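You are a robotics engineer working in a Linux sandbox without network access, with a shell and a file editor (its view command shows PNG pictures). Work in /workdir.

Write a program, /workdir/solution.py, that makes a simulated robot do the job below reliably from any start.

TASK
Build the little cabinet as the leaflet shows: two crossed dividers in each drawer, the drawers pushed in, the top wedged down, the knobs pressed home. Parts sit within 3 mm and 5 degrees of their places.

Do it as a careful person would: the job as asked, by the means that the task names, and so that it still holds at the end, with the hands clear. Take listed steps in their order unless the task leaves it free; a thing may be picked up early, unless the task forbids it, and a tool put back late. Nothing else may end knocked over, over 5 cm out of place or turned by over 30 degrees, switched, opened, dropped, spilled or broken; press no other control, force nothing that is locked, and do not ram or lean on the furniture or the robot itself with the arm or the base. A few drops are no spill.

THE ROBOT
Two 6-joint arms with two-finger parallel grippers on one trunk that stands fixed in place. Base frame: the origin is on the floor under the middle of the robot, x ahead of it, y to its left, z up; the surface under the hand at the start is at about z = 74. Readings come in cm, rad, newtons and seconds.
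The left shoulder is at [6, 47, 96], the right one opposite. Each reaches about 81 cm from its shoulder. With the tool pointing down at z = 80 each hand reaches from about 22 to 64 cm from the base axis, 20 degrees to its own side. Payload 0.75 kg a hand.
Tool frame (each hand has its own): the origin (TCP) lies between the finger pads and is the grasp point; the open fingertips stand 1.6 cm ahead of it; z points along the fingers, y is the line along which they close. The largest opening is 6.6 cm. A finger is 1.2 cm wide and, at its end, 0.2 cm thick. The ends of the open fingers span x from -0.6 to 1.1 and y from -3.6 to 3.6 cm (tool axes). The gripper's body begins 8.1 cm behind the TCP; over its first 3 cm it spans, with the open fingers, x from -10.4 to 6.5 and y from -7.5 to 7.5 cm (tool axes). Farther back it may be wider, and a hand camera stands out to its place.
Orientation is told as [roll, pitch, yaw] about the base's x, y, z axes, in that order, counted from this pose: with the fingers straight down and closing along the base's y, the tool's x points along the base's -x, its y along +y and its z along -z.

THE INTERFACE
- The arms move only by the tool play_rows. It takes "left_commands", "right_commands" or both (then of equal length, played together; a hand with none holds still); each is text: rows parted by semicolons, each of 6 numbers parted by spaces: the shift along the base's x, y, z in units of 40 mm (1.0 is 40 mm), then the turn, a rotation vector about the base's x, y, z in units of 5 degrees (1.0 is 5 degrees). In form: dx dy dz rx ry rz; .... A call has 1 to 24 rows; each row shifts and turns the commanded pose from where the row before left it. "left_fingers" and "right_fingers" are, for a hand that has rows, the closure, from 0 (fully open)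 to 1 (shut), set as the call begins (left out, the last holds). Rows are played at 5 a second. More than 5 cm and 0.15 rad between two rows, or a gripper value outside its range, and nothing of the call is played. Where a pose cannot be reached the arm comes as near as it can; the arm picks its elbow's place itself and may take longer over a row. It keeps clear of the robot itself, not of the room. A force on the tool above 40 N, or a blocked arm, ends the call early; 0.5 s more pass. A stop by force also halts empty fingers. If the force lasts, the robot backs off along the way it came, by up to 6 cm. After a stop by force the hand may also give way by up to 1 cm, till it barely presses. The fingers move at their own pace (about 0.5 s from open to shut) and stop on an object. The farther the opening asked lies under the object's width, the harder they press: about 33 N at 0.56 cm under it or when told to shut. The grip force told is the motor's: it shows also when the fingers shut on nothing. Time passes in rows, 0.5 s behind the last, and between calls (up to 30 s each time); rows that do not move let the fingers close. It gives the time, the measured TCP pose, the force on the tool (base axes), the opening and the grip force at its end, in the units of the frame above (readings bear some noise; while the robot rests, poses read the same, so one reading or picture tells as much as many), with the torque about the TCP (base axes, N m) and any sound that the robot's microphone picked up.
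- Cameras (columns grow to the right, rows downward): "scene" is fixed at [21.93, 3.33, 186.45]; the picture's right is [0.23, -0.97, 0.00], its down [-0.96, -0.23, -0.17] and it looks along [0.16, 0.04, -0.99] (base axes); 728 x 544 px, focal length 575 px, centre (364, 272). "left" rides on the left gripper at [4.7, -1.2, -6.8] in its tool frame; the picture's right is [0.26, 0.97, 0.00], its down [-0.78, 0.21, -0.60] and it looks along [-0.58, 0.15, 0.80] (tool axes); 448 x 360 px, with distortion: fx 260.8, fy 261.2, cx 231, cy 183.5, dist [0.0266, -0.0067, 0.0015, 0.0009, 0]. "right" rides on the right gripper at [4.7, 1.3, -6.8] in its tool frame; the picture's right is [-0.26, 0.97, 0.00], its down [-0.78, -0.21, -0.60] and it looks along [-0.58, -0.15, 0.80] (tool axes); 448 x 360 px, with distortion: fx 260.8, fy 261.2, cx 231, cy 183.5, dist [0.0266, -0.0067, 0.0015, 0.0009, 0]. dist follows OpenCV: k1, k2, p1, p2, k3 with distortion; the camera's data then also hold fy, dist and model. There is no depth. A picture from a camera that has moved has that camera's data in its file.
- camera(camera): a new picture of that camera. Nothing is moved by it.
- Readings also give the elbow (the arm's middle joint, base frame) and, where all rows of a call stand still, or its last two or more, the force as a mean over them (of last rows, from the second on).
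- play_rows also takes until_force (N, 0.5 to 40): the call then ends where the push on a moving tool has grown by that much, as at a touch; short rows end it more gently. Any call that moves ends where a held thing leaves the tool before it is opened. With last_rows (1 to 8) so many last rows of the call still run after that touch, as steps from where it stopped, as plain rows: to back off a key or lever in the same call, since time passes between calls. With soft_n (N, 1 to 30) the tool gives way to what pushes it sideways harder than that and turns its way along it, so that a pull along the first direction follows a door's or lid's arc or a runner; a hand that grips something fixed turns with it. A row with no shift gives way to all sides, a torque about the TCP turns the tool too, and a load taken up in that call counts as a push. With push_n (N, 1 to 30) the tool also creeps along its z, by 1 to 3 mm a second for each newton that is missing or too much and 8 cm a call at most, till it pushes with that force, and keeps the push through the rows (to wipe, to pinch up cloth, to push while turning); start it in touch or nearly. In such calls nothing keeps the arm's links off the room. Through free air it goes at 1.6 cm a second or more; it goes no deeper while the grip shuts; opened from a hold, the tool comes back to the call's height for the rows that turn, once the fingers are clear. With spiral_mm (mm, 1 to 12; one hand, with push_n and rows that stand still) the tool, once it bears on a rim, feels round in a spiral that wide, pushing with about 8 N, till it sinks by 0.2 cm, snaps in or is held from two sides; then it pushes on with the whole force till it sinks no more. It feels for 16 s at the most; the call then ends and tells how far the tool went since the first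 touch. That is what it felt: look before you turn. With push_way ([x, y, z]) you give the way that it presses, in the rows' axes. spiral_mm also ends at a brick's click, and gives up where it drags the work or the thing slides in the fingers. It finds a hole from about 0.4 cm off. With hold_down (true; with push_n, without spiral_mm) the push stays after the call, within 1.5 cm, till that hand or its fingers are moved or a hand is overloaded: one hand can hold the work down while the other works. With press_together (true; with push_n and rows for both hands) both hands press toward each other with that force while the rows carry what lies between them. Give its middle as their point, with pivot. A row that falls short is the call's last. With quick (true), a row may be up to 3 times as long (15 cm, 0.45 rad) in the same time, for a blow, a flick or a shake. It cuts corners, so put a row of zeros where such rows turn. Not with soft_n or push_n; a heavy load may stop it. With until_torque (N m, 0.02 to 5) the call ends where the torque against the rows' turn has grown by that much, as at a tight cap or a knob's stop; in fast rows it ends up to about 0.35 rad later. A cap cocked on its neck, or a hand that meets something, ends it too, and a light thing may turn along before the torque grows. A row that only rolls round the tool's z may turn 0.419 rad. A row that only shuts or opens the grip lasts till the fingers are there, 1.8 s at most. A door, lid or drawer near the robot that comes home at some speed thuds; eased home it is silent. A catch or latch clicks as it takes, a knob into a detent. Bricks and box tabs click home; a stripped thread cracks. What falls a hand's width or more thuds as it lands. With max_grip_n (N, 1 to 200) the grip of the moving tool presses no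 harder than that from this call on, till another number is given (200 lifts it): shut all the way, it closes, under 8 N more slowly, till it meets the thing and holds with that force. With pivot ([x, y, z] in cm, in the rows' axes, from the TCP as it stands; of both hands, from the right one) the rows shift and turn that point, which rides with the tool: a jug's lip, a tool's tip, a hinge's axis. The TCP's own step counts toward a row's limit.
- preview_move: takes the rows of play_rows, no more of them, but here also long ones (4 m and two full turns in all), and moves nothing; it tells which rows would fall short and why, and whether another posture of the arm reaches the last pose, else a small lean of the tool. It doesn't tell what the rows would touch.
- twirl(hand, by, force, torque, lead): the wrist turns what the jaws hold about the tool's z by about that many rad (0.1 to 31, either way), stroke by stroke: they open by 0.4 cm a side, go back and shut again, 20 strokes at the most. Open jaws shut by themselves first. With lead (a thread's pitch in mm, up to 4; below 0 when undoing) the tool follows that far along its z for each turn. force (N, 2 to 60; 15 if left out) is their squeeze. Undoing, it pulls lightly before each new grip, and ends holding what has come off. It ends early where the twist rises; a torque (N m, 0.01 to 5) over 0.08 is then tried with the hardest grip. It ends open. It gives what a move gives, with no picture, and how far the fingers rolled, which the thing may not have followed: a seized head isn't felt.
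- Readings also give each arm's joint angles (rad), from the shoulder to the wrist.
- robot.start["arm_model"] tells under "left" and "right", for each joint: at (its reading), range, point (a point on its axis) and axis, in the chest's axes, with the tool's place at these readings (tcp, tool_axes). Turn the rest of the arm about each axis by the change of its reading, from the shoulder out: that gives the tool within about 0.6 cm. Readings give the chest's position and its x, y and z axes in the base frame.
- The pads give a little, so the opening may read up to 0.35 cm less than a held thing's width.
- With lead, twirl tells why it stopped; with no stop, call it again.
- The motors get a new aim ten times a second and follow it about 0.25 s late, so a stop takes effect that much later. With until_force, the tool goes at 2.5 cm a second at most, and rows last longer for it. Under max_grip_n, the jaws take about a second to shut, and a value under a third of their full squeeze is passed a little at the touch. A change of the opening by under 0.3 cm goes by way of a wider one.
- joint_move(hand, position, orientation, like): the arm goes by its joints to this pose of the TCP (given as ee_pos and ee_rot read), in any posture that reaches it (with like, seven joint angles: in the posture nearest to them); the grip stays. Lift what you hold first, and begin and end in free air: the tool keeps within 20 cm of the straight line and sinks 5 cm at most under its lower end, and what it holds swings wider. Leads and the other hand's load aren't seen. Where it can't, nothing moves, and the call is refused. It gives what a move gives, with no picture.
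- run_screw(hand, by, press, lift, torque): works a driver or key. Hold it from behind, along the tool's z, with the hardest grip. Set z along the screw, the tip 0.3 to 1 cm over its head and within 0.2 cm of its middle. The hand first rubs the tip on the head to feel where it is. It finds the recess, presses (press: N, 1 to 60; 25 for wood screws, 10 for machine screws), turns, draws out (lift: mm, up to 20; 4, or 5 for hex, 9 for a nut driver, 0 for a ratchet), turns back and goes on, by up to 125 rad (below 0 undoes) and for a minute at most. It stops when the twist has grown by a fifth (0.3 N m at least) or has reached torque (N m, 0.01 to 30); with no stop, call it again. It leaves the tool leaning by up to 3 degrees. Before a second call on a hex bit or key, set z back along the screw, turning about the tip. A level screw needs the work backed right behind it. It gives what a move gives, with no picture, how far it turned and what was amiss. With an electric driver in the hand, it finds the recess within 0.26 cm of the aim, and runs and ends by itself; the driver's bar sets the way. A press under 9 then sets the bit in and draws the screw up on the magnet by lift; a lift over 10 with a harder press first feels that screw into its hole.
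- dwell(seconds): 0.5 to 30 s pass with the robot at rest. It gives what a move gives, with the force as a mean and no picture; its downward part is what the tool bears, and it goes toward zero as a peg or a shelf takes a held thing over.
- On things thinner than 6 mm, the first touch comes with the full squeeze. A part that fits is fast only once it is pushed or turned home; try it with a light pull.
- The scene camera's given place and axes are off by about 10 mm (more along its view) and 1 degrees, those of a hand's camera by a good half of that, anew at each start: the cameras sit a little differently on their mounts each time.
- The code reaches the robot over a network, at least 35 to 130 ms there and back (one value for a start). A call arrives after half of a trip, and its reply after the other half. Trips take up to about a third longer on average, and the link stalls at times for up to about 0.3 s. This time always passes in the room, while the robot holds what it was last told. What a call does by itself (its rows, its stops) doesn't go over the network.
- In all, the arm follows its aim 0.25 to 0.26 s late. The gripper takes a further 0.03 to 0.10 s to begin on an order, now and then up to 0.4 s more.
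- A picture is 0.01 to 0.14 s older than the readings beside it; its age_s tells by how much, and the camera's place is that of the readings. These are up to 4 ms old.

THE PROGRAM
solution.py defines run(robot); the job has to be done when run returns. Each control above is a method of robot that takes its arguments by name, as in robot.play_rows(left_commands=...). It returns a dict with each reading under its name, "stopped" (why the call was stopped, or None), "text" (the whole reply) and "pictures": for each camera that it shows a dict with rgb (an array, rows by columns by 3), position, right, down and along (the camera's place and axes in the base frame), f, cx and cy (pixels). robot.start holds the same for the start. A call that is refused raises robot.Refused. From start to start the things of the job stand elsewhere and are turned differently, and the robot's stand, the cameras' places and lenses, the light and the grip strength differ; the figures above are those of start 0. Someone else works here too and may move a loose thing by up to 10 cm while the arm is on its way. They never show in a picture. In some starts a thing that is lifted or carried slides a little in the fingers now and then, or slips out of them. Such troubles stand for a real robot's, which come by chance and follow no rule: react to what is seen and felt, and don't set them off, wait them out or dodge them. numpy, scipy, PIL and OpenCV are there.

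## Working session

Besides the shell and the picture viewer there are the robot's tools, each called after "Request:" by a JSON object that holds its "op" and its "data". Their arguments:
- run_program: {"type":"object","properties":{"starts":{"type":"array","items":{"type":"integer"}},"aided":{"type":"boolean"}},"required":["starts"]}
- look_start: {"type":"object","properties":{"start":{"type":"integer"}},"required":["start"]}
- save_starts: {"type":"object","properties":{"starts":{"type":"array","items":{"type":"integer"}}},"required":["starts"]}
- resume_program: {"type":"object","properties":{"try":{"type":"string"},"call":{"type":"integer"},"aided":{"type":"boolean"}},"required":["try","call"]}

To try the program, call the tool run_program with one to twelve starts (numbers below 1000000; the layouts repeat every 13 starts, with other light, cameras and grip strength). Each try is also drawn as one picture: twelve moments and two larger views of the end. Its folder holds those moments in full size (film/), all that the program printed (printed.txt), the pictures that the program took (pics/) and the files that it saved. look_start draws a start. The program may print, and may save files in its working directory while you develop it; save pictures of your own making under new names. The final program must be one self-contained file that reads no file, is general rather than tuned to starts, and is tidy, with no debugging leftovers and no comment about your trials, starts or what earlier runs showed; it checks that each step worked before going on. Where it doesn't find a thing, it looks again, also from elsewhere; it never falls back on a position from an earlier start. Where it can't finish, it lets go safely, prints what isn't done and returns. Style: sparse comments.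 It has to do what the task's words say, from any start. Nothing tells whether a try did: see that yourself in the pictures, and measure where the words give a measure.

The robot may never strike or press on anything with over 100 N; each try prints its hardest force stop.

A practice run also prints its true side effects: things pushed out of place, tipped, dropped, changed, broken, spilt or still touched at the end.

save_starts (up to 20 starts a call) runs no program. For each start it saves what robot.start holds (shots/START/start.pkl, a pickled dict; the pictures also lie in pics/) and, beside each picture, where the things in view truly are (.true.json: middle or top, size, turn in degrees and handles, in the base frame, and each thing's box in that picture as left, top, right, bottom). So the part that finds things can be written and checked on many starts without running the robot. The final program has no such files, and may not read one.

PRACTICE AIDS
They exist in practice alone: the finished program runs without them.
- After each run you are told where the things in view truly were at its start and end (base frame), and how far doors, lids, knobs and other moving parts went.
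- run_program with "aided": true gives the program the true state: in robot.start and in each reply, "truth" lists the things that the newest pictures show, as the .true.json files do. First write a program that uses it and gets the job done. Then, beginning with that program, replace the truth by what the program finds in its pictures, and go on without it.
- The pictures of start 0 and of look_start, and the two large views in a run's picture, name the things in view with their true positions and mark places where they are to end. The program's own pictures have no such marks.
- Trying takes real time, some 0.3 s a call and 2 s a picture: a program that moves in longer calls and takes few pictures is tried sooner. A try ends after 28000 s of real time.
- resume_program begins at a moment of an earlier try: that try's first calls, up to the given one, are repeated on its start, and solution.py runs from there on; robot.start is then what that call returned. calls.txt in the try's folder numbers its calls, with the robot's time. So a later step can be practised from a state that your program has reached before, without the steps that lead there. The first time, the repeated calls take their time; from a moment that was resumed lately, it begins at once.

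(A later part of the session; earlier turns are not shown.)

```bash
cd /workdir && cat src/h_bench.py; cat show.py
```

```text
PARKED = {"left": pose((27, 56, 107), TOOL_DOWN), "right": pose((28, -52, 107), TOOL_DOWN)}
FAR = 3.0


class Trouble(Exception):
    """A step did not work; the job looks again and tries anew."""


def least_gap(cloud, radii, things, floor=True):
    """For each set of points, its least distance from the things and the table, up to FAR."""
    gaps = np.minimum((cloud[..., 2] - radii).min(1) - TABLE, FAR) if floor else np.full(len(cloud), FAR)
    low, high = (cloud - radii[:, None]).min(1) - FAR, (cloud + radii[:, None]).max(1) + FAR
    for thing in things:
        T, shape = thing.T, thing.shape
        middle, half = apply(T, shape.middle), np.abs(T[:3, :3]) @ (shape.high - shape.middle)
        sets = np.nonzero(np.all((low < middle + half) & (high > middle - half), 1))[0]
        if len(sets):
            local = apply(inv(T), cloud[sets])
            beyond = np.abs(local - shape.middle) - (shape.high - shape.middle)
            apart = np.maximum(np.maximum(beyond[..., 0], beyond[..., 1]), beyond[..., 2])
            near = apart - radii < gaps[sets, None]
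            if near.any():
                apart[near] = np.maximum(apart[near], shape.distance(local[near]))
            gaps[sets] = np.minimum(gaps[sets], (apart - radii).min(1))
    return gaps


def shortest_path(ends, batches, cost, passable):
    """Nodes that lead from one end to the other, with more batches of them taken as needed; None if none do."""
    nodes, known = list(ends), {}
    for batch in batches:
        nodes += batch
        costs = np.array([[cost(a, b) for b in nodes] for a in nodes])
        for _ in range(100):
            for (i, j), free in known.items():
                if not free:
                    costs[i, j] = costs[j, i] = 0
            before = dijkstra(costs, indices=1, return_predecessors=True)[1]
            if before[0] < 0:
                break
            path = [0]
            while path[-1] != 1:
                path.append(before[path[-1]])
            for i, j in zip(path, path[1:]):
                if (i, j) not in known:
                    known[i, j] = passable(nodes[i], nodes[j])
                if not known[i, j]:
                    break
            else:
                return [nodes[i] for i in path]
    return None


def rows_between(a, b):
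    """About how many rows a straight run of the joints takes."""
    d = b - a
    return max(math.hypot(55 * d[0], 45 * d[1] + 25 * d[2], 22 * d[2], 12 * d[3], 15 * d[4]) / 4.5,
               math.hypot(abs(d[0]) * 0.5 + abs(d[5]) + 0.7 * abs(d[3]), d[1] + d[2] + d[4]) / 0.15)


def eased(count):
    share = np.arange(1, count + 1) / count
    return 0.2 * share + 0.8 * share ** 2 * (3 - 2 * share)


def lying(T, shift, turn, rise=0.0, tilt=0.0):
    """Covariance, in a thing's own axes, of shifts and turns on the table."""
    return spread_about(pose(R=T[:3, :3].T), (shift, shift, rise), (tilt, tilt, turn))


class Bench:
    """The robot, what it believes about the table, and the means to look and to move."""

    def __init__(self, robot):
        self.robot = robot
        self.left, self.right = self.arms = [Arm("left"), Arm("right")]
        self.belief = Belief(self.arms)
        self.things, self.spots, self.fixtures, self.table = [], [], [Frame(np.eye(4), None, STAND)], None
        self.scene_camera = Frame(given_pose(robot.start["pictures"]["scene"]))
        self.rng, self.snaps, self.fast, self.lost = np.random.default_rng(0), 0, set(), {}
        self.take(robot.start)

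    def take(self, reply):
        for arm in self.arms:
            arm.read(reply)
        self.snaps += "snap" in reply["text"]
        return reply

    def other(self, arm):
        return self.right if arm is self.left else self.left

    def add(self, thing, covariance):
        self.things.append(thing)
        self.belief.reset(thing, covariance)

    # Looking

    def view(self, arm=None):
        name = "scene" if arm is None else arm.side
        picture = self.robot.camera(camera=name)["pictures"][name]
        if arm is None:
            return View(picture, self.scene_camera, self.left.body + self.right.body)
        arm.read_picture(picture)
        self.belief.loosen(arm, ARM_DRIFT)
        return View(picture, arm.camera, arm.fingers + self.other(arm).body)

    def fit(self, views, skip=(), near=False):
        """The best match of all things in view, not yet believed."""
        shown = [thing for thing in self.things if not any(thing.rides_on(frame) for frame in skip)]
        counts = sum(np.bincount(Outline(view, shown, self.things, step=8).owner, minlength=len(shown))
                     for view in views)
        shown = [thing for thing, count in zip(shown, counts) if count > 3]
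        free = self.belief.movers([view.frame for view in views] + shown)
        fit = Fit(views, shown, self.things, free, self.belief.prior(free)[1])
        doubt = 0 if near else fit.doubt()
        if not shown:
            return fit
        if doubt > 6:
            return fit.search(6, 8000)
        return fit.search(2, 1500) if doubt > 1.8 else fit.refine((4, 3, 2))

    def learn(self, views, near=False):
        """Updates the belief from the views; tells how well each thing in them matched."""
        for thing in self.things:
            if thing.parent is None:
                self.belief.loosen(thing, lying(thing.T, 0.006, 0.0006))
        fit = self.fit(views, near=near)
        matches = fit.matches()
        poor = [thing for thing, share in matches.items() if share < (0.4 if thing.parent else 0.52)]
        if poor:
            fit.restore()
            fit = self.fit(views, poor, near)
        if fit.overall() > 0.5:
            self.belief.absorb(fit)
            return matches
        fit.restore()
        return dict.fromkeys(matches, 0.0)

    def look(self, *arms):
        self.views = [self.view(arm) for arm in arms]
        return self.learn(self.views)

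    # Keeping clear

    def cargo(self, arm):
        back = inv(arm.tool.T)
        return [(thing.shape, back @ thing.T) for thing in self.things if thing.rides_on(arm.tool)]

    def obstacles(self, skip=()):
        return [thing for thing in self.things + self.spots + self.fixtures
                if not any(thing.rides_on(frame) for frame in skip)]

    def clearance(self, arm, qs, gap=None, cargo=(), skip=(), alone=False):
        """The least distance of the arm from everything else, at each posture."""
        cloud, radii = arm.cloud(qs, arm.gap if gap is None else gap, cargo)
        gaps = least_gap(cloud, radii, self.obstacles([arm.tool, *skip]))
        return gaps if alone else np.minimum(gaps, least_gap(cloud, radii + 1.5, self.other(arm).body, False))

    def route(self, arm, goal, gap, margin=1.8, effort=7):
        """Postures that lead to the goal by straight runs of the joints; None if there is no way."""
        cargo, ends = self.cargo(arm), np.array([arm.q, goal])
        at_ends = np.minimum(self.clearance(arm, ends, gap, cargo) - 0.15, margin / 3)
        if at_ends[1] < -0.4:
            return None
        places = np.array([arm.pose_at(q)[:3, 3] for q in ends])
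        upright = arm.held is not None and arm.held.shape is DRAWER

        def free(qs):
            poses = np.array([arm.pose_at(q) for q in qs])
            away = np.linalg.norm(poses[:, None, :3, 3] - places, axis=2)
            clear = self.clearance(arm, qs, gap, cargo) > np.minimum((at_ends + margin * away / 8).min(1), margin)
            return clear & ((poses @ arm.held.local)[:, 2, 2] > 0.85) if upright else clear

        def passable(a, b):
            qs = np.linspace(a, b, 3 + int(rows_between(a, b) * 2.5))
            return all(free(qs[k::3]).all() for k in (1, 2, 0))

        def kept(qs):
            qs = [q for q in qs if q is not None and np.all(q > JOINT_LOW) and np.all(q < JOINT_HIGH)]
            return list(itertools.compress(qs, free(qs))) if qs else []

        def batches():
            yield []
            poses = [arm.pose_at(q) for q in ends]
            yield kept([arm.solve(moved(T, way)) for T in poses for way in (
                4 * EZ, 10 * EZ, 18 * EZ, vec(-3, 0, 4), vec(-4, 0, 16), -6 * T[:3, 2], -13 * T[:3, 2])]
                + [q - vec(0, lift, 0, 0, -lift * (q[4] < 1.6), 0) for q in ends for lift in (0.15, 0.35)])
            yield kept(arm.trail[-16:])
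            for count in (10, 20, 30, 40):
                mixed = ends[0] + (ends[1] - ends[0]) * self.rng.uniform(size=(2 * count, 6))
                yield kept([arm.solve(moved(T, way)) for T in poses for way in self.rng.normal(5 * EZ, 4, (count // 2, 3))]
                           + list(self.rng.normal(mixed - vec(0, 0.35, 0, 0, 0, 0), vec(0.35, 0.3, 0.3, 0.2, 0.3, 0.2))))
        return shortest_path(ends, itertools.islice(batches(), effort), lambda a, b: rows_between(a, b) + 2, passable)

    # Moving

    def order(self, control, **arguments):
        """Makes a move; after one that fails, the commanded poses are only known to be about where the arms are."""
        try:
            fault = self.take(control(**arguments))["stopped"]
        except self.robot.Refused as refusal:
            fault = str(refusal)
        if fault:
            for arm in self.arms:
                arm.aim, arm.bias, arm.adrift = forward(arm.side, arm.q)[0], np.zeros(6), True
            raise Trouble(f"a move failed: {fault}")

    def place_joints(self, arm, T):
        """Sets the commanded pose anew, wherever it was."""
        self.order(self.robot.joint_move, hand=arm.side, position=T[:3, 3].tolist(), orientation=to_rpy(T[:3, :3]),
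                   like=arm.angles)
        arm.aim, arm.bias, arm.adrift = T, np.zeros(6), False

    def anchor(self):
        """In free air, makes the commanded poses known again."""
        for arm in self.arms:
            if arm.adrift:
                self.place_joints(arm, forward(arm.side, arm.command(arm.q, 0))[0])

    def rows(self, arm, aims):
        rows = []
        for q in aims:
            T = forward(arm.side, q)[0]
            shift, turn = between(arm.aim, T)
            count = 1 + int(max(norm(shift) / 4.9, norm(turn) / 0.148))
            rows += [" ".join(f"{v / count:.6f}" for v in (*(shift / 4), *(turn / DEG / 5)))] * count
            arm.aim = T
        return rows

    def play(self, aims, gap=None):
        """Sends each of the arms through its commanded postures."""
        rows = {arm.side: self.rows(arm, qs) for arm, qs in aims.items()}
        count = max(map(len, rows.values()))
        fingers = {} if gap is None else {side + "_fingers": float(np.clip(1 - gap / OPEN, 0, 1)) for side in rows}
        for first in range(0, count, 24):
            commands = {side + "_commands": ";".join((own + ["0 0 0 0 0 0"] * (count - len(own)))[first:first + 24])
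                        for side, own in rows.items()}
            self.order(self.robot.play_rows, **commands, **fingers)

    def follow(self, arm, qs, gap=None, force=(0, 0, 0)):
        """Runs through the postures, one a row, making up for sag and friction."""
        at, aims = arm.q, []
        for q in qs:
            sense = np.clip((q - at) / 0.002, -1, 1)
            at = np.where(np.abs(sense) == 1, q, at)
            aims.append(arm.command(q, sense, force))
        self.play({arm: aims}, gap)

    def travel(self, arm, goal, gap=None, make_room=True):
        """Goes to a posture by a free way; the other arm makes room if it must."""
        if goal is None:
            raise Trouble(f"the {arm.side} arm cannot reach")
        path = self.route(arm, goal, gap, effort=2)
        if path is None and make_room:
            self.park(self.other(arm))
        path = path or self.route(arm, goal, gap, effort=5) or self.route(arm, goal, gap, 1.0)
        if path is None:
            raise Trouble(f"the {arm.side} arm finds no free way")
        self.run_along(arm, path, gap)

    def run_along(self, arm, path, gap=None):
        arm.trail += path[:-1]
        self.follow(arm, [a + (b - a) * share for a, b in zip(path, path[1:])
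                          for share in eased(2 + int(1.3 * rows_between(a, b)))], gap)

    def park(self, arm):
        """Takes the arm out of the way; tells whether it moved."""
        goal = arm.solve(PARKED[arm.side])
        path = rows_between(arm.q, goal) > 1 and (self.route(arm, goal, None) or self.route(arm, goal, None, 1.0))
        if path:
            self.run_along(arm, path)
        return bool(path)

    def line(self, arm, start, end, step):
        shift, turn = between(start, end)
        count = 1 + int(max(norm(shift), 15 * norm(turn)) / step)
        qs = [arm.joints(blend(start, end, (k + 1) / count)) for k in range(count)]
        if np.any(np.array(qs) < JOINT_LOW - 0.15) or np.any(np.array(qs) > JOINT_HIGH + 0.08):
            raise Trouble(f"the {arm.side} arm cannot reach")
        return qs

    def slide(self, arm, T, step=1.2, gap=None, force=(0, 0, 0)):
        """Moves the tool straight to a pose; the fingers go first."""
        self.follow(arm, [arm.q] * (0 if gap is None else 2) + self.line(arm, arm.tool.T, T, step), gap, force)

    def settle(self, arm, T, tolerance=0.1, point=FINGER_TIP, tries=3):
        """Corrects the tool in free air till a point on it is where it should be."""
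        goal = arm.joints(T)
        for _ in range(tries):
            if norm(apply(T, point) - apply(arm.tool.T, point)) < tolerance:
                break
            moving = np.abs(goal - arm.q) > 0.002
            self.follow(arm, [goal])
            arm.bias += 0.3 * np.clip(goal - arm.q, -0.01, 0.01) * moving

    def rest(self, arm, gap=None, rows=2):
        """Stays where the arm is, without pressing, while the fingers move."""
        self.follow(arm, [arm.q] * rows, gap)
import sys,cv2,numpy as np,glob
d=sys.argv[1];cols=int(sys.argv[2]);ims=[]
for n in sys.argv[3:]:
    fs=sorted(glob.glob(f'{d}/o{int(n):03d}*.jpg')) if n.isdigit() else sorted(glob.glob(f'{d}/{n}'))
    for f in fs: ims.append(cv2.resize(cv2.imread(f),(627,504)))
while len(ims)%cols: ims.append(ims[0]*0)
cv2.imwrite('/workdir/v/a.png',np.vstack([np.hstack(ims[i:i+cols]) for i in range(0,len(ims),cols)]))
```

```bash
cd /workdir && python3 show.py runs/044_start40 3 186 189 194 195 196 2>&1; python3 - <<'E'
import cv2
im=cv2.imread('/workdir/v/a.png');print(im.shape)
E
```

```text
(1512, 1881, 3)
```

View /workdir/v/a.png

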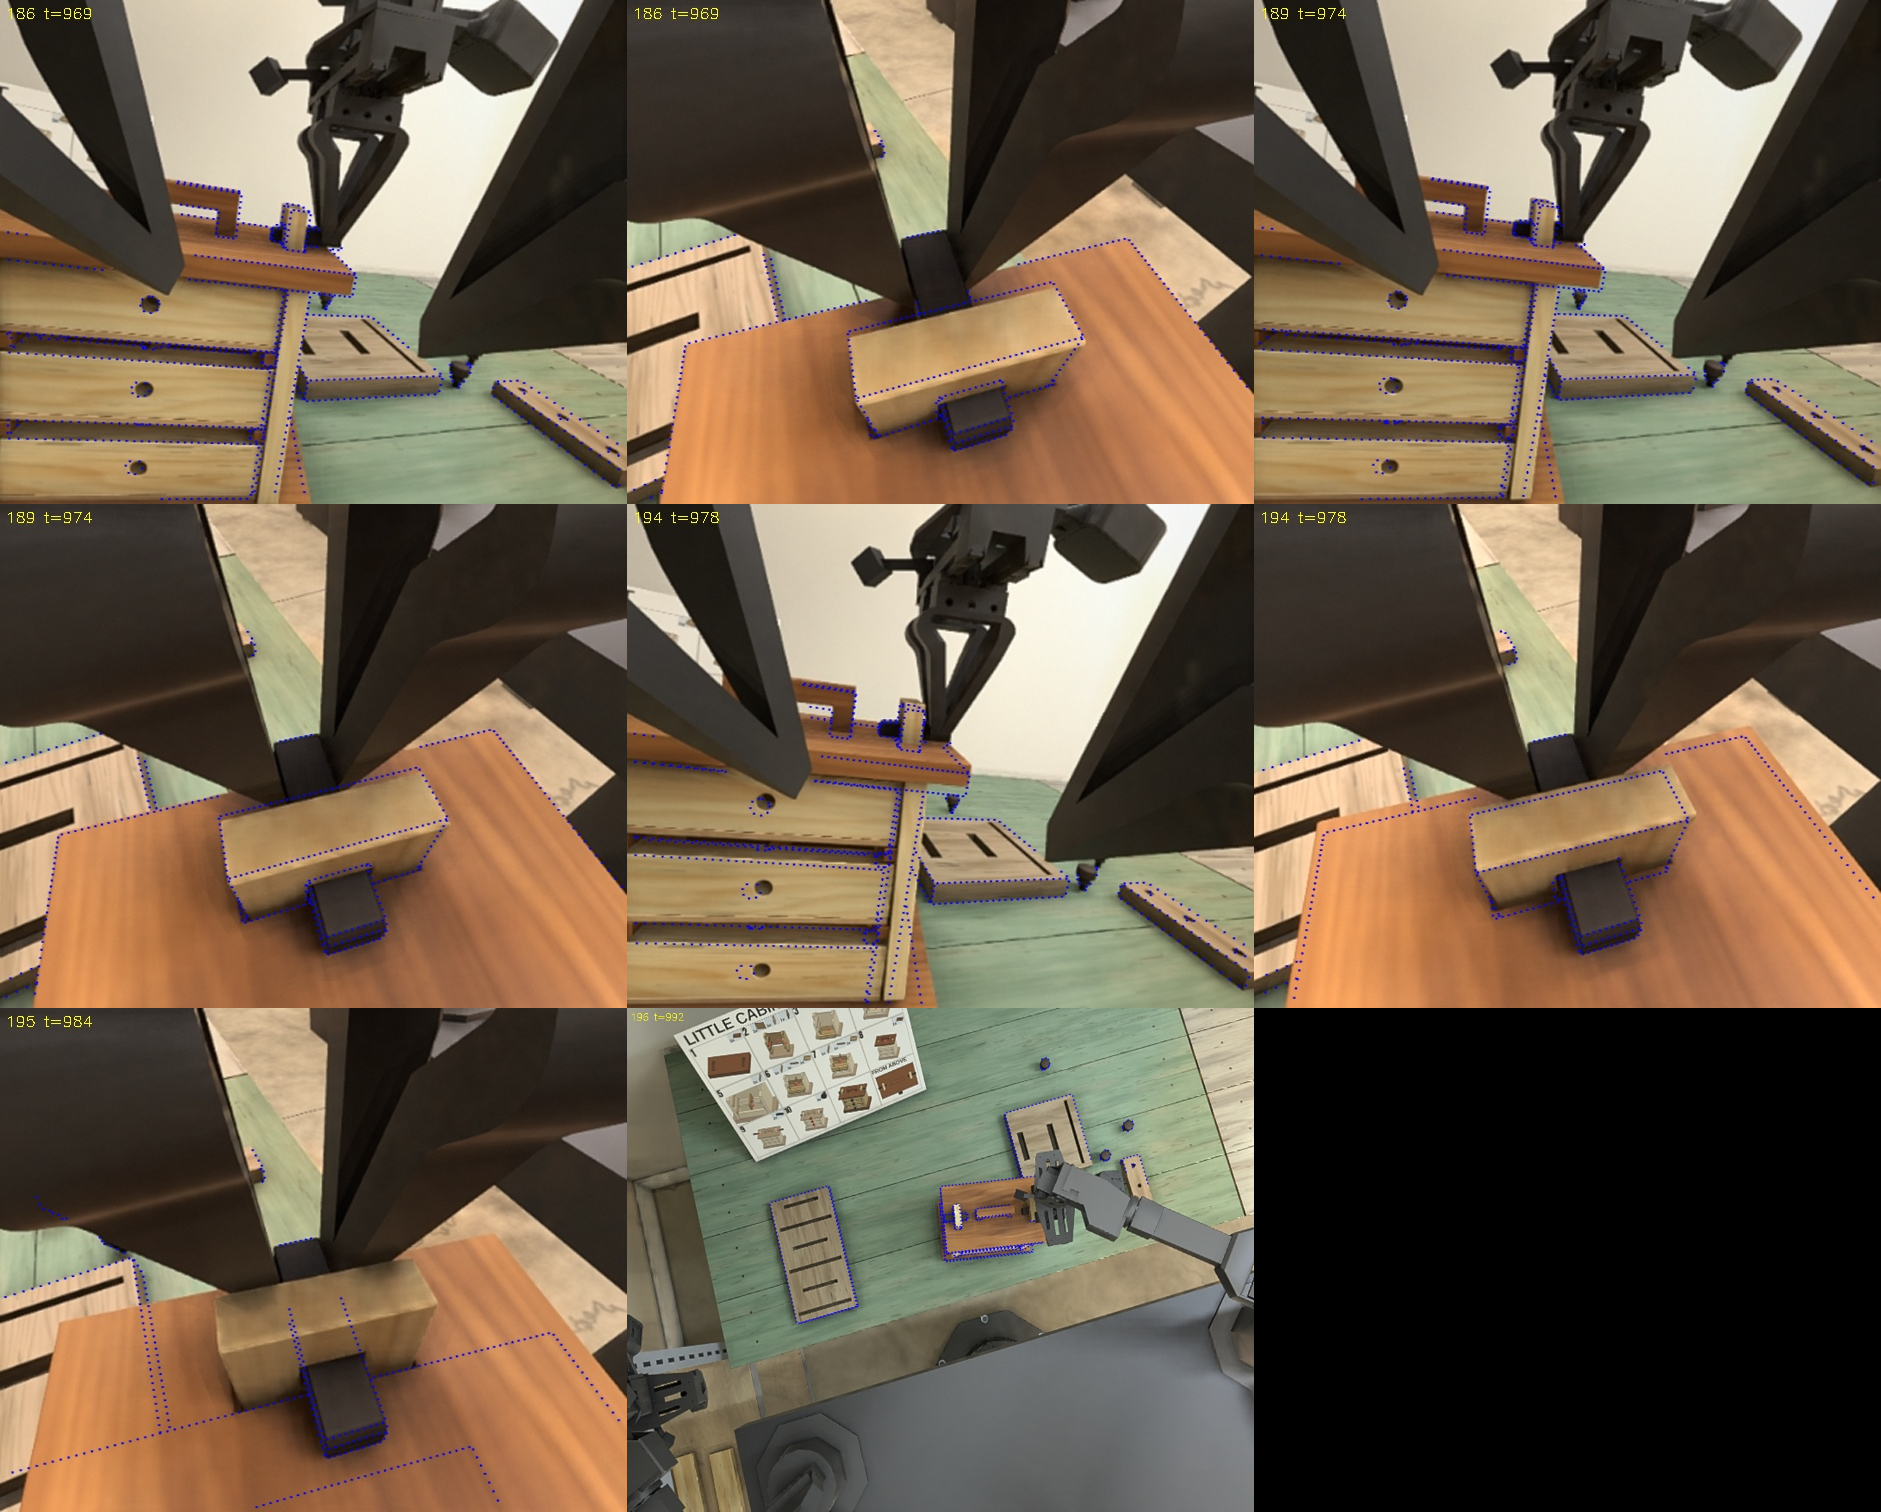

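```bash
cd /workdir && awk '/===== drawer0/{f=1} /===== wedge1/{f=0} f' runs/044_start112/log.txt | cut -c1-230 | head -150
```

```text
  546 c345  ===== drawer0
  546 c346   look 104S 0.2s drawer 0.48(0.0)
  546 c346  GRASP drawer left cost 3.27 lean 0 short 4.3 tip [-4.05 -1.9   1.6 ] z [ 0.  0. -1.] x [-0.  1.  0.]
  554 c348   look 105L 0.2s 
  557 c350    closed gap 1.55 grip 24.9 off mm [ 0.43 -0.   -0.06]
  559 c352   look 106L 0.1s long_div 0.65(0.5)
  559 c352     in hand mm [-0.23 -0.07 -0.32] deg [ 0.29 -0.23  0.42] gap 1.55 drawer 
  566 c355   look 107L 0.1s 
  566 c355     in hand mm [-0.13 -0.1  -0.34] deg [ 0.27 -0.12  0.32] gap 1.55 drawer 
  568 c357   look 108L 0.1s 
  572 c359   look 109R 0.1s foot 0.73(0.7) right_si 0.75(0.7)
  576 c363     lag 9.44/9.9 beside [ 0.  -0.2  2.9] deg [ 0.1  0.1 -0.1] F [-4.1  6.6 -1.9] 
  576 c365   look 110LR 0.4s 
  576 c365     lag 9.46/9.9 beside [0.  0.1 2.7] deg [ 0.1  0.3 -0.1] F [-4.1  6.6 -1.9] 
  578 c368   look 111LR 0.4s 
  578 c368     lag 8.59/9.9 beside [ 0.   0.6 -0.2] deg [-0.1  0.3  0.2] F [-3.4  6.3 -0.2] 
  580 c369     lag 6.84/9.9 beside [0.  0.4 1.3] deg [-0.  -0.1 -0.1] F [-3.3  7.2 -1.2] 
  581 c370     lag 5.67/9.9 beside [ 0.  -0.3  1.7] deg [ 0.  -0.  -0.7] F [-5.3  7.1 -1.2] 
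  581 c372   look 112LR 0.4s 
  581 c372     lag 5.65/9.9 beside [ 0.  -0.6  1.1] deg [ 0.   0.2 -0.8] F [-5.3  7.1 -1.2] 
  583 c373     lag 5.49/9.9 beside [ 0.  -3.8  1.1] deg [ 0.2  0.3 -1.5] F [-8.3  8.6  1.1] 
  583 c375   look 113LR 0.5s foot 0.78(1.4) left_sid 0.68(1.2) right_si 0.81(2.3)
  583 c375     lag 5.50/9.9 beside [ 0.  -1.6  0.7] deg [ 0.3  0.6 -1.3] F [-8.3  8.6  1.1] 
  586 c378   look 114LR 0.4s drawer 0.76(1.9) long_div 0.72(1.4) short_di 0.75(1.2)
  586 c378     lag 4.92/9.9 beside [ 0.  -1.2  1.5] deg [-0.4 -0.1 -0.5] F [-7.3  9.   1.6] 
  587 c379     lag 5.00/9.9 beside [ 0.  -1.7  2.1] deg [-0.1  0.3 -0.8] F [-7.2  9.6  1.3] 
  587 c381   look 115LR 0.4s 
  587 c381     lag 4.94/9.9 beside [ 0.  -1.2  1.5] deg [-0.   0.4 -0.7] F [-7.2  9.6  1.3] 
  590 c384   look 116LR 0.3s drawer 0.77(1.5) left_sid 0.42(0.2) long_div 0.71(1.3) short_di 0.71(0.7)
  590 c384     lag 4.25/9.9 beside [ 0.  -0.6  2.1] deg [ 0.4  0.5 -0.9] F [-6.8  9.5  0.9] 
  594 c388   look 117L 0.3s drawer 0.72(1.9) right_si 0.10(0.3) back 0.02(0.5) long_div 0.80(1.7) short_di 0.82(1.2)
  594 c388  FACE drawer right cost 1.20 tip [-5.09  0.    2.53] z [ 0.87  0.   -0.5 ] x [-0.5  -0.   -0.87] strength 27
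  618 c394   look 118R 0.2s left_sid 0.03(0.1)
  627 c400   look 119R 0.2s drawer 0.84(3.5) foot 0.70(2.1) left_sid 0.55(1.9) right_si 0.92(4.8)
  627 c400  ===== drawer1
  627 c401   look 120S 0.1s 
  627 c401  GRASP drawer left cost 2.47 lean 0 short 2.0 tip [-4.05  1.9   1.6 ] z [ 0.  0. -1.] x [-0.  1.  0.]
  632 c403   look 121L 0.2s short_di 0.86(0.6)
  637 c407    closed gap 1.54 grip 25.3 off mm [ 0.13 -0.   -0.43]
  639 c409   look 122L 0.2s drawer 0.74(2.1) long_div 0.55(1.7) short_di 0.59(1.5)
  639 c409     in hand mm [ 0.06 -0.13 -1.36] deg [-0.09  0.18 -0.09] gap 1.54 drawer 
  664 c415   look 123L 0.2s 
  664 c415     in hand mm [-0.05 -0.12 -1.26] deg [0.23 0.23 0.54] gap 1.54 drawer 
  666 c417   look 124L 0.1s 
  671 c419   look 125R 0.1s 
  674 c421     lag 9.32/9.9 beside [0.  0.7 1.1] deg [ 0.   0.  -0.2] F [-2.2  5.7  0.1] 
  674 c423   look 126LR 0.4s 
  674 c423     lag 9.26/9.9 beside [0.  1.2 0.7] deg [ 0.1  0.1 -0.1] F [-2.2  5.7  0.1] 
  676 c426   look 127LR 0.4s 
  676 c426     lag 8.18/9.9 beside [0.  0.  1.2] deg [-0.2 -0.  -0.1] F [-2.4  3.4  0.4] 
  678 c427     lag 6.32/9.9 beside [0.  0.6 1.1] deg [ 0.   0.  -0.1] F [-3.7  4.7 -0.2] 
  679 c428     lag 4.46/9.9 beside [0.  1.3 1.1] deg [ 0.1  0.2 -0.1] F [-2.   4.8 -0.7] 
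  680 c429     lag 2.61/9.9 beside [0.  1.5 1.6] deg [-0.1  0.2 -0.1] F [-3.8  5.  -0.6] 
  682 c430     lag 1.97/9.9 beside [0.  1.1 0.9] deg [ 0.2  0.1 -0.3] F [-4.6  4.8 -0.6] 
  686 c434   look 128L 0.6s drawer 0.67(1.7) foot 0.66(0.6) left_sid 0.82(0.9) long_div 0.70(1.5) short_di 0.33(1.4)
  686 c434  FACE drawer right cost 0.92 tip [-4.94  0.    2.79] z [ 0.87  0.   -0.5 ] x [-0.  1. -0.] strength 27
  707 c440   look 129R 0.1s right_si 0.29(0.4)
  716 c447   look 130R 0.3s drawer 0.90(0.5) drawer 0.67(2.1) foot 0.69(0.6) right_si 0.22(0.5) long_div 0.85(2.0) short_di 0.83(1.7)
  716 c447  ===== drawer2
  716 c448   look 131S 0.1s 
  716 c448  GRASP drawer left cost 1.27 lean 10 short 0.0 tip [-4.05  1.73  1.62] z [ 0.   -0.17 -0.98] x [ 0.    0.98 -0.17]
  722 c450   look 132L 0.2s 
  728 c455    closed gap 1.54 grip 25.0 off mm [ 0.67 -0.    0.44]
  730 c457   look 133L 0.1s 
  730 c457     in hand mm [0.87 0.11 0.24] deg [-0.04 -0.02  0.39] gap 1.54 drawer 
  749 c462   look 134L 0.1s 
  749 c462     in hand mm [ 1.05 -0.08 -0.01] deg [0.2  0.19 0.35] gap 1.54 drawer 
  751 c464   look 135L 0.0s 
  757 c467   look 136R 0.3s drawer 0.69(0.8) back 0.40(0.3) long_div 0.77(0.7) short_di 0.88(0.6)
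  762 c471     lag 9.15/9.9 beside [ 0.  -1.   3.9] deg [-0.2  0.   0.1] F [-1.5  3.7 -0.8] 
  762 c473   look 137LR 0.6s 
  762 c473     lag 9.15/9.9 beside [ 0.  -1.2  3.6] deg [-0.2  0.2  0.1] F [-1.5  3.7 -0.8] 
  764 c476   look 138LR 0.5s 
  764 c476     lag 8.14/9.9 beside [ 0.  -1.3  0.3] deg [ 0.1 -0.   0.2] F [-3.   4.4 -1. ] 
  766 c477     lag 6.49/9.9 beside [0.  0.3 1.1] deg [ 0.2 -0.   0.5] F [-2.4  4.7 -0.9] 
  767 c478     lag 4.65/9.9 beside [ 0.  -0.4  0.9] deg [0.1 0.  0.5] F [-3.9  5.6 -0.7] 
  769 c479     lag 3.98/9.9 beside [ 0.  -4.7  0.5] deg [-0.1  0.1 -0.9] F [-6.3  5.9 -1.2] 
  769 c481   look 139LR 0.5s 
  769 c481     lag 3.93/9.9 beside [ 0.  -4.3  0.6] deg [-0.1  0.2 -0.8] F [-6.3  5.9 -1.2] 
  771 c484   look 140LR 0.7s drawer 0.42(0.5) foot 0.69(0.5) right_si 0.83(6.7) back 0.86(0.5) short_di 0.59(0.5)
  771 c484   look 141LR 0.3s drawer 0.57(0.7)
  771 c484     lag 3.33/9.9 beside [0.  0.2 3.4] deg [ 0.3 -1.7 -0.6] F [ 0.7 -3.4 -2.4] 
  774 c485     lag 3.48/9.9 beside [ 0.  -5.6  1.4] deg [ 0.1 -0.  -2.2] F [-7.8  3.8 -1.5] 
  774 c487   look 142LR 0.4s drawer 0.60(0.6) right_si 0.79(7.4) short_di 0.74(0.6)
  774 c487     lag 3.45/9.9 beside [ 0.  -5.   1.2] deg [ 0.2  0.1 -2.1] F [-7.8  3.8 -1.5] 
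  776 c490   look 143LR 1.1s drawer 0.61(0.5) foot 0.72(0.5) left_sid 0.66(0.5) right_si 0.79(6.7) back 0.87(0.5) short_di 0.69(0.5)
  776 c490     lag 3.41/9.9 beside [ 0.  -1.   1.4] deg [ 0.  -0.4 -0.9] F [-4.3  2.7 -1.8] 
  780 c493   look 144LR 1.1s 
  780 c493     lag 2.96/9.9 beside [ 0.  -1.2  3. ] deg [ 0.2 -1.1 -0.7] F [-1.5 -4.  -2.9] 
  783 c496   look 145LR 1.2s 
  783 c496     lag 2.82/9.9 beside [ 0.  -0.2  4.1] deg [ 0.6 -1.3 -0.9] F [-0.8 -8.6 -2.3] 
  786 c499   look 146LR 1.1s 
  786 c499     lag 2.35/9.9 beside [ 0.  -2.4  5.2] deg [ 0.6 -2.2 -1.8] F [-8.8  3.7 -1.8] 
  788 c500     lag 2.92/9.9 beside [ 0.  -6.2  1.7] deg [ 0.3 -0.2 -2.6] F [-9.   5.5 -1.9] 
  788 c502   look 147LR 0.6s right_si 0.75(6.0)
  788 c502     lag 2.88/9.9 beside [ 0.  -5.6  1.6] deg [ 0.4 -0.1 -2.5] F [-9.   5.5 -1.9] 
  791 c505   look 148LR 1.0s right_si 0.82(6.2)
  791 c505     lag 3.09/9.9 beside [ 0.  -2.3  1.3] deg [ 0.6  0.4 -1.1] F [-8.1  4.6 -1.2] 
  794 c508   look 149LR 1.2s 
  794 c508     lag 3.08/9.9 beside [0.  1.7 2.6] deg [ 0.6 -0.  -0.4] F [-5.1  0.2 -3.6] 
  798 c511   look 150LR 1.0s 
  798 c511     lag 2.77/9.9 beside [ 0.  -2.5  2.6] deg [-0.3 -1.  -2.4] F [-7.7  3.7 -0.4] 
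  801 c514   look 151LR 0.6s drawer 0.80(1.5) long_div 0.78(1.3) short_di 0.86(0.5)
  801 c514     lag 2.33/9.9 beside [ 0.  -4.7  3.4] deg [-0.3 -2.2 -1.8] F [-2.7 -3.6  1.9] 
  806 c515  RECOVER False the drawer sticks [1.54, 6.59]
  806 c516   look 152L 0.1s 
  806 c516     in hand mm [ 1.18 -0.07 -0.06] deg [0.13 1.33 0.16] gap 1.54 drawer 
  812 c519   look 153S 0.2s right_si 0.30(0.1)
  822 c522   look 154S 0.2s drawer 0.37(0.1) right_si 0.39(0.1)
  830 c525   look 155L 0.1s 
  830 c525     in hand mm [ 1.23 -0.1  -0.1 ] deg [0.23 1.38 0.16] gap 1.54 drawer 
  832 c527   look 156L 0.1s 
  839 c530   look 157R 0.3s drawer 0.61(0.5) foot 0.75(0.4) left_sid 0.77(2.0) back 0.83(0.4) long_div 0.78(0.5) short_di 0.86(0.5)
  844 c534     lag 9.39/9.9 beside [0.  1.3 2. ] deg [0.2 0.  0.1] F [-2.8  3.4  0. ] 
  844 c536   look 158LR 0.5s 
  844 c536     lag 9.39/9.9 beside [0.  1.5 1.5] deg [0.3 0.1 0.1] F [-2.8  3.4  0. ] 
  845 c539   look 159LR 0.6s drawer 0.50(0.2)
  845 c539   look 160LR 0.5s drawer 0.52(0.9) long_div 0.76(0.7) short_di 0.88(0.8)
  845 c539     lag 8.55/9.9 beside [0.  1.7 0.4] deg [0.2 0.1 0.1] F [-2.8  3.8  0. ] 
  848 c540     lag 6.95/9.9 beside [0.  1.8 0.6] deg [-0.1  0.1 -0.1] F [-3.3  4.1  0.5] 
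  849 c541     lag 5.22/9.9 beside [0.  1.4 0.5] deg [ 0.1  0.  -0. ] F [-2.7  4.  -2.1] 
  851 c542     lag 3.64/9.9 beside [0.  0.8 0.3] deg [-0.  -0.  -0.3] F [-2.6  4.7 -1.3] 
  852 c543     lag 3.41/9.9 beside [ 0.  -3.6  1.1] deg [ 0.1 -0.  -1.9] F [-8.2  5.6 -1.5] 
  852 c545   look 161LR 0.4s 
  852 c545     lag 3.38/9.9 beside [ 0.  -3.3  0.6] deg [ 0.2  0.1 -2. ] F [-8.2  5.6 -1.5] 
  855 c548   look 162LR 1.1s drawer 0.55(0.6) left_sid 0.56(3.5)
  855 c548     lag 3.31/9.9 beside [0.  0.5 2.1] deg [-0.3  0.2 -0.9] F [ 1.2 -6.8 -0.9] 
  858 c551   look 163LR 1.2s drawer 0.50(0.1)
  858 c551   look 164LR 0.4s drawer 0.49(0.5)
  858 c551   look 165LR 0.3s drawer 0.49(0.5)
  858 c551     lag 3.19/9.9 beside [0.  3.4 2.4] deg [ 0.6  0.  -1.1] F [-6.9  3.7 -2.1] 
  862 c554   look 166LR 0.9s left_sid 0.33(0.3)
  862 c554     lag 2.70/9.9 beside [ 0.  -0.9  3.7] deg [-0.5 -1.1 -1.3] F [-0.4 -8.6 -1.1] 
  864 c555     lag 2.94/9.9 beside [ 0.  -3.6  2.1] deg [ 0.1 -0.2 -2.4] F [-7.5  4.6 -1.1] 
  864 c557   look 167LR 0.9s left_sid 0.30(0.1) short_di 0.17(0.2)
  864 c557     lag 2.89/9.9 beside [ 0.  -3.4  2.1] deg [ 0.1 -0.2 -2.3] F [-7.5  4.6 -1.1] 
  867 c560   look 168LR 0.5s 
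  867 c560     lag 3.04/9.9 beside [0.  0.4 0.9] deg [ 0.1  0.  -0.9] F [ 0.4 -8.5 -1.2] 
  870 c563   look 169LR 0.8s 
  870 c563     lag 2.76/9.9 beside [ 0.  -0.7  1.7] deg [-0.2 -1.  -1.4] F [-2.5 -3.4 -0.2] 
  873 c566   look 170LR 0.9s 
  873 c566     lag 2.31/9.9 beside [0.  1.4 4.6] deg [ 0.6 -2.3 -1.4] F [-6.4 -0.9 -0.8] 
  875 c567     lag 2.88/9.9 beside [ 0.  -2.4  1.6] deg [ 0.4 -0.2 -2.5] F [-7.   4.5 -1.2] 
  875 c569   look 171LR 0.5s 
  875 c569     lag 2.86/9.9 beside [ 0.  -1.9  1.2] deg [ 0.4 -0.1 -2.6] F [-7.   4.5 -1.2] 
  878 c572   look 172LR 0.9s left_sid 0.47(4.8)
  878 c572     lag 2.87/9.9 beside [0.  1.7 2.3] deg [ 0.5 -1.  -2.1] F [ 2.  -7.6 -2.6] 
  880 c575   look 173LR 1.2s 
  880 c575     lag 2.76/9.9 beside [0.  1.1 2.4] deg [-0.7 -0.8 -1.2] F [ 0.3 -8.8 -2.9] 
  884 c578   look 174LR 1.1s left_sid 0.48(2.0)
```

```bash
cd /workdir && awk '/===== back/{f=1} /===== div0l/{f=0} f' runs/044_start112/log.txt | cut -c1-200 | head -60; awk '/===== drawer0/{f=1} /===== wedge1/{f=0} f' runs/044_start112/log.txt | cut -c1-230 | sed -n 151,185p;  python3 show.py runs/044_start112 3 113 139 142 153 
```

```text
  218 c116  ===== back
  218 c117   look 37S 0.2s 
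  218 c117  GRASP back right cost 1.82 lean 70 short 0.0 tip [ 0.   -0.56 11.76] z [ 0.    0.94 -0.34] x [-0.    0.34  0.94]
  234 c121   look 38R 0.1s 
  240 c126    closed gap 0.53 grip 25.1 off mm [ 0.09 -0.    0.51]
  241 c128   look 39R 0.1s 
  241 c128     in hand mm [-0.52 -0.1   0.17] deg [-0.03  0.2   0.1 ] gap 0.53 back 
  267 c134   look 40R 0.3s foot 0.20(0.1) left_sid 0.20(0.1) back 0.87(0.6)
  267 c134     in hand mm [-0.06 -0.07 -0.06] deg [-0.13  0.07 -0.46] gap 0.53 back 
  267 c134  GRASP back left cost 1.28 lean 20 short 0.0 tip [ 0.    1.16 11.16] z [ 0.   -0.34 -0.94] x [ 0.    0.94 -0.34]
  274 c137   look 41L 0.2s back 0.88(1.7)
  279 c140    closed gap 0.54 grip 25.6 off mm [-0.2  -0.   -0.02]
  282 c143   look 42L 0.2s back 0.64(0.5)
  282 c143     in hand mm [-0.22  0.1   0.13] deg [ 0.07 -0.42 -0.02] gap 0.54 back 
  294 c147   look 43L 0.2s 
  294 c147     in hand mm [-0.16  0.33  0.24] deg [ 0.36 -0.25  0.05] gap 0.54 back 
  297 c149   look 44L 0.1s 
  301 c151   look 45R 0.1s foot 0.72(0.5) left_sid 0.70(0.6) back 0.72(0.7)
  305 c155     lag 12.35/13.0 beside [-0.5  1.1  0. ] deg [0.1 0.  0.1] F [ 7.2 -7.1  0.2] 
  305 c157   look 46LR 0.5s back 0.77(0.7)
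  305 c157     lag 12.39/13.0 beside [-0.6  1.8  0. ] deg [0.3 0.2 0.3] F [ 7.2 -7.1  0.2] 
  307 c160   look 47LR 0.6s 
  307 c160     lag 11.55/13.0 beside [-0.9  1.6  0. ] deg [-0.   0.  -0.2] F [ 5.4 -6.4  0.5] 
  309 c161     lag 9.60/13.0 beside [-0.5  2.2  0. ] deg [ 0.2 -0.1  0. ] F [ 3.7 -3.7  0.3] 
  311 c162     lag 7.72/13.0 beside [-1.4  1.6  0. ] deg [ 0.1  0.2 -0.2] F [ 1.3 -1.2  0.8] 
  312 c163     lag 6.03/13.0 beside [-1.1  1.7  0. ] deg [0.1 0.2 0.1] F [ 0.4 -0.2  1.2] 
  313 c164     lag 4.35/13.0 beside [-0.7  1.3  0. ] deg [0.1 0.1 0.2] F [-0.3  0.2  0.7] 
  315 c165     lag 2.64/13.0 beside [-0.7  1.6  0. ] deg [0.1 0.1 0.3] F [ 0.5 -1.1  1.1] 
  316 c166     lag 0.92/13.0 beside [-0.4  0.7  0. ] deg [-0.   0.1  0.2] F [ 0.  -1.3  1.4] 
  317 c167     lag 0.09/13.0 beside [-0.6  0.   0. ] deg [-0.2 -0.   0.1] F [1.7 0.2 6. ] 
  321 c171   look 48L 0.4s 
  884 c578     lag 2.32/9.9 beside [0.  1.5 4.7] deg [ 0.  -0.8 -1.8] F [-4.3 -2.3 -2.6] 
  887 c581   look 175LR 1.6s drawer 0.31(1.9) drawer 0.80(2.1) foot 0.58(2.2) left_sid 0.46(3.8) right_si 0.67(2.8) back 0.42(2.0)
  887 c581   look 176LR 0.6s drawer 0.99(2.2) left_sid 0.48(0.1) back 0.31(0.1)
  887 c581     lag -0.06/9.9 beside [0.  7.1 8.1] deg [ 0.2 -1.  -0.2] F [-5.3  5.3 -2. ] 
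  893 c585   look 177L 0.7s drawer 0.48(5.2) long_div 0.43(4.3) short_di 0.53(3.7)
  893 c585   look 178L 1.1s drawer 0.52(3.6) long_div 0.42(2.4) short_di 0.29(2.7)
  893 c585  FACE drawer right cost 0.81 tip [-5.09 -0.22  2.54] z [ 0.87  0.   -0.5 ] x [-0.35 -0.71 -0.61] strength 26
  912 c590   look 179R 0.2s drawer 0.00(0.0) drawer 0.00(0.0) drawer 0.00(0.0) foot 0.00(0.0) left_sid 0.00(0.0) right_si 0.00(0.0) back 0.00(0.0)
  912 c590   look 180R 0.4s drawer 0.52(3.7) drawer 0.93(2.1) drawer 0.72(1.1) foot 0.68(0.6) left_sid 0.57(1.1) right_si 0.86(0.8) back 0.98(0.5)
  922 c599   look 181R 0.6s drawer 0.32(0.1) divider_ 0.09(0.0) long_div 0.44(0.1)
  922 c599   look 182R 0.5s drawer 0.55(1.0) divider_ 0.09(0.0)
  922 c599  ===== top
  922 c600   look 183S 0.1s drawer 0.57(1.1) drawer 0.95(1.2) drawer 0.86(1.0) foot 0.76(1.4) right_si 0.83(1.3) back 0.83(1.2) long_div 0.53(0.8) short_di 0.59(0.7)
  922 c600  GRASP top right cost 1.24 lean 40 short 0.0 tip [0.   0.77 2.38] z [ 0.    0.64 -0.77] x [-0.    0.77  0.64]
  933 c603   look 184R 0.1s top 0.72(0.9)
  936 c605    closed gap 1.55 grip 24.8 off mm [-0.93 -0.    0.92]
  938 c607   look 185R 0.1s 
  938 c607     in hand mm [-0.4  -0.1   1.14] deg [ 0.45 -0.24  0.62] gap 1.55 top 
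  944 c610   look 186R 0.0s 
  944 c610     in hand mm [-0.34 -0.16  1.18] deg [ 0.62 -0.32  0.54] gap 1.55 top 
  947 c612   look 187R 0.1s 
  955 c615   look 188L 0.4s drawer 0.24(0.3) top 0.71(2.1) left_sid 0.84(0.5) long_div 0.34(0.2) short_di 0.24(0.2)
  955 c615   look 189L 0.3s drawer 0.33(0.1) back 0.50(0.1) long_div 0.33(0.1) short_di 0.17(0.1)
  955 c615   look 190L 0.3s drawer 0.29(0.0) long_div 0.28(0.0) short_di 0.27(0.0)
  960 c619     lag 3.00/3.6 beside [ 0.5 -1.8  0. ] deg [ 0.3 -0.3 -0.2] F [6.3 4.4 4.7] 
  960 c621   look 191LR 0.6s drawer 0.32(0.1) top 0.67(9.9) long_div 0.36(0.1) short_di 0.20(0.1)
  960 c621   look 192LR 0.5s drawer 0.30(0.0) long_div 0.33(0.0) short_di 0.14(0.0)
  960 c621   look 193LR 0.5s drawer 0.29(0.0) long_div 0.34(0.0) short_di 0.18(0.0)
  960 c621     lag 3.61/3.6 beside [0.2 1.  0. ] deg [ 5.5 -0.1  0.1] F [6.3 4.4 4.7] 
  967 c626     lag 3.28/3.6 beside [-0.7  1.1  0. ] deg [ 0.5 -0.4 -0.1] F [4.8 3.3 1.7] 
  967 c628   look 194LR 0.7s drawer 0.28(0.4) top 0.73(4.7) right_si 0.88(1.3) long_div 0.33(0.4) short_di 0.16(0.3)
  967 c628   look 195LR 0.4s drawer 0.31(0.0) long_div 0.25(0.0) short_di 0.18(0.0)
  967 c628   look 196LR 0.5s drawer 0.31(0.0) long_div 0.25(0.0) short_di 0.19(0.0)
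  967 c628     lag 3.63/3.6 beside [-0.9  1.9  0. ] deg [ 3.2 -0.2  0.4] F [4.8 3.3 1.7] 
  974 c633     lag 3.30/3.6 beside [-0.6  0.2  0. ] deg [ 0.3  0.2 -0.3] F [6.5 6.1 0.3] 
```

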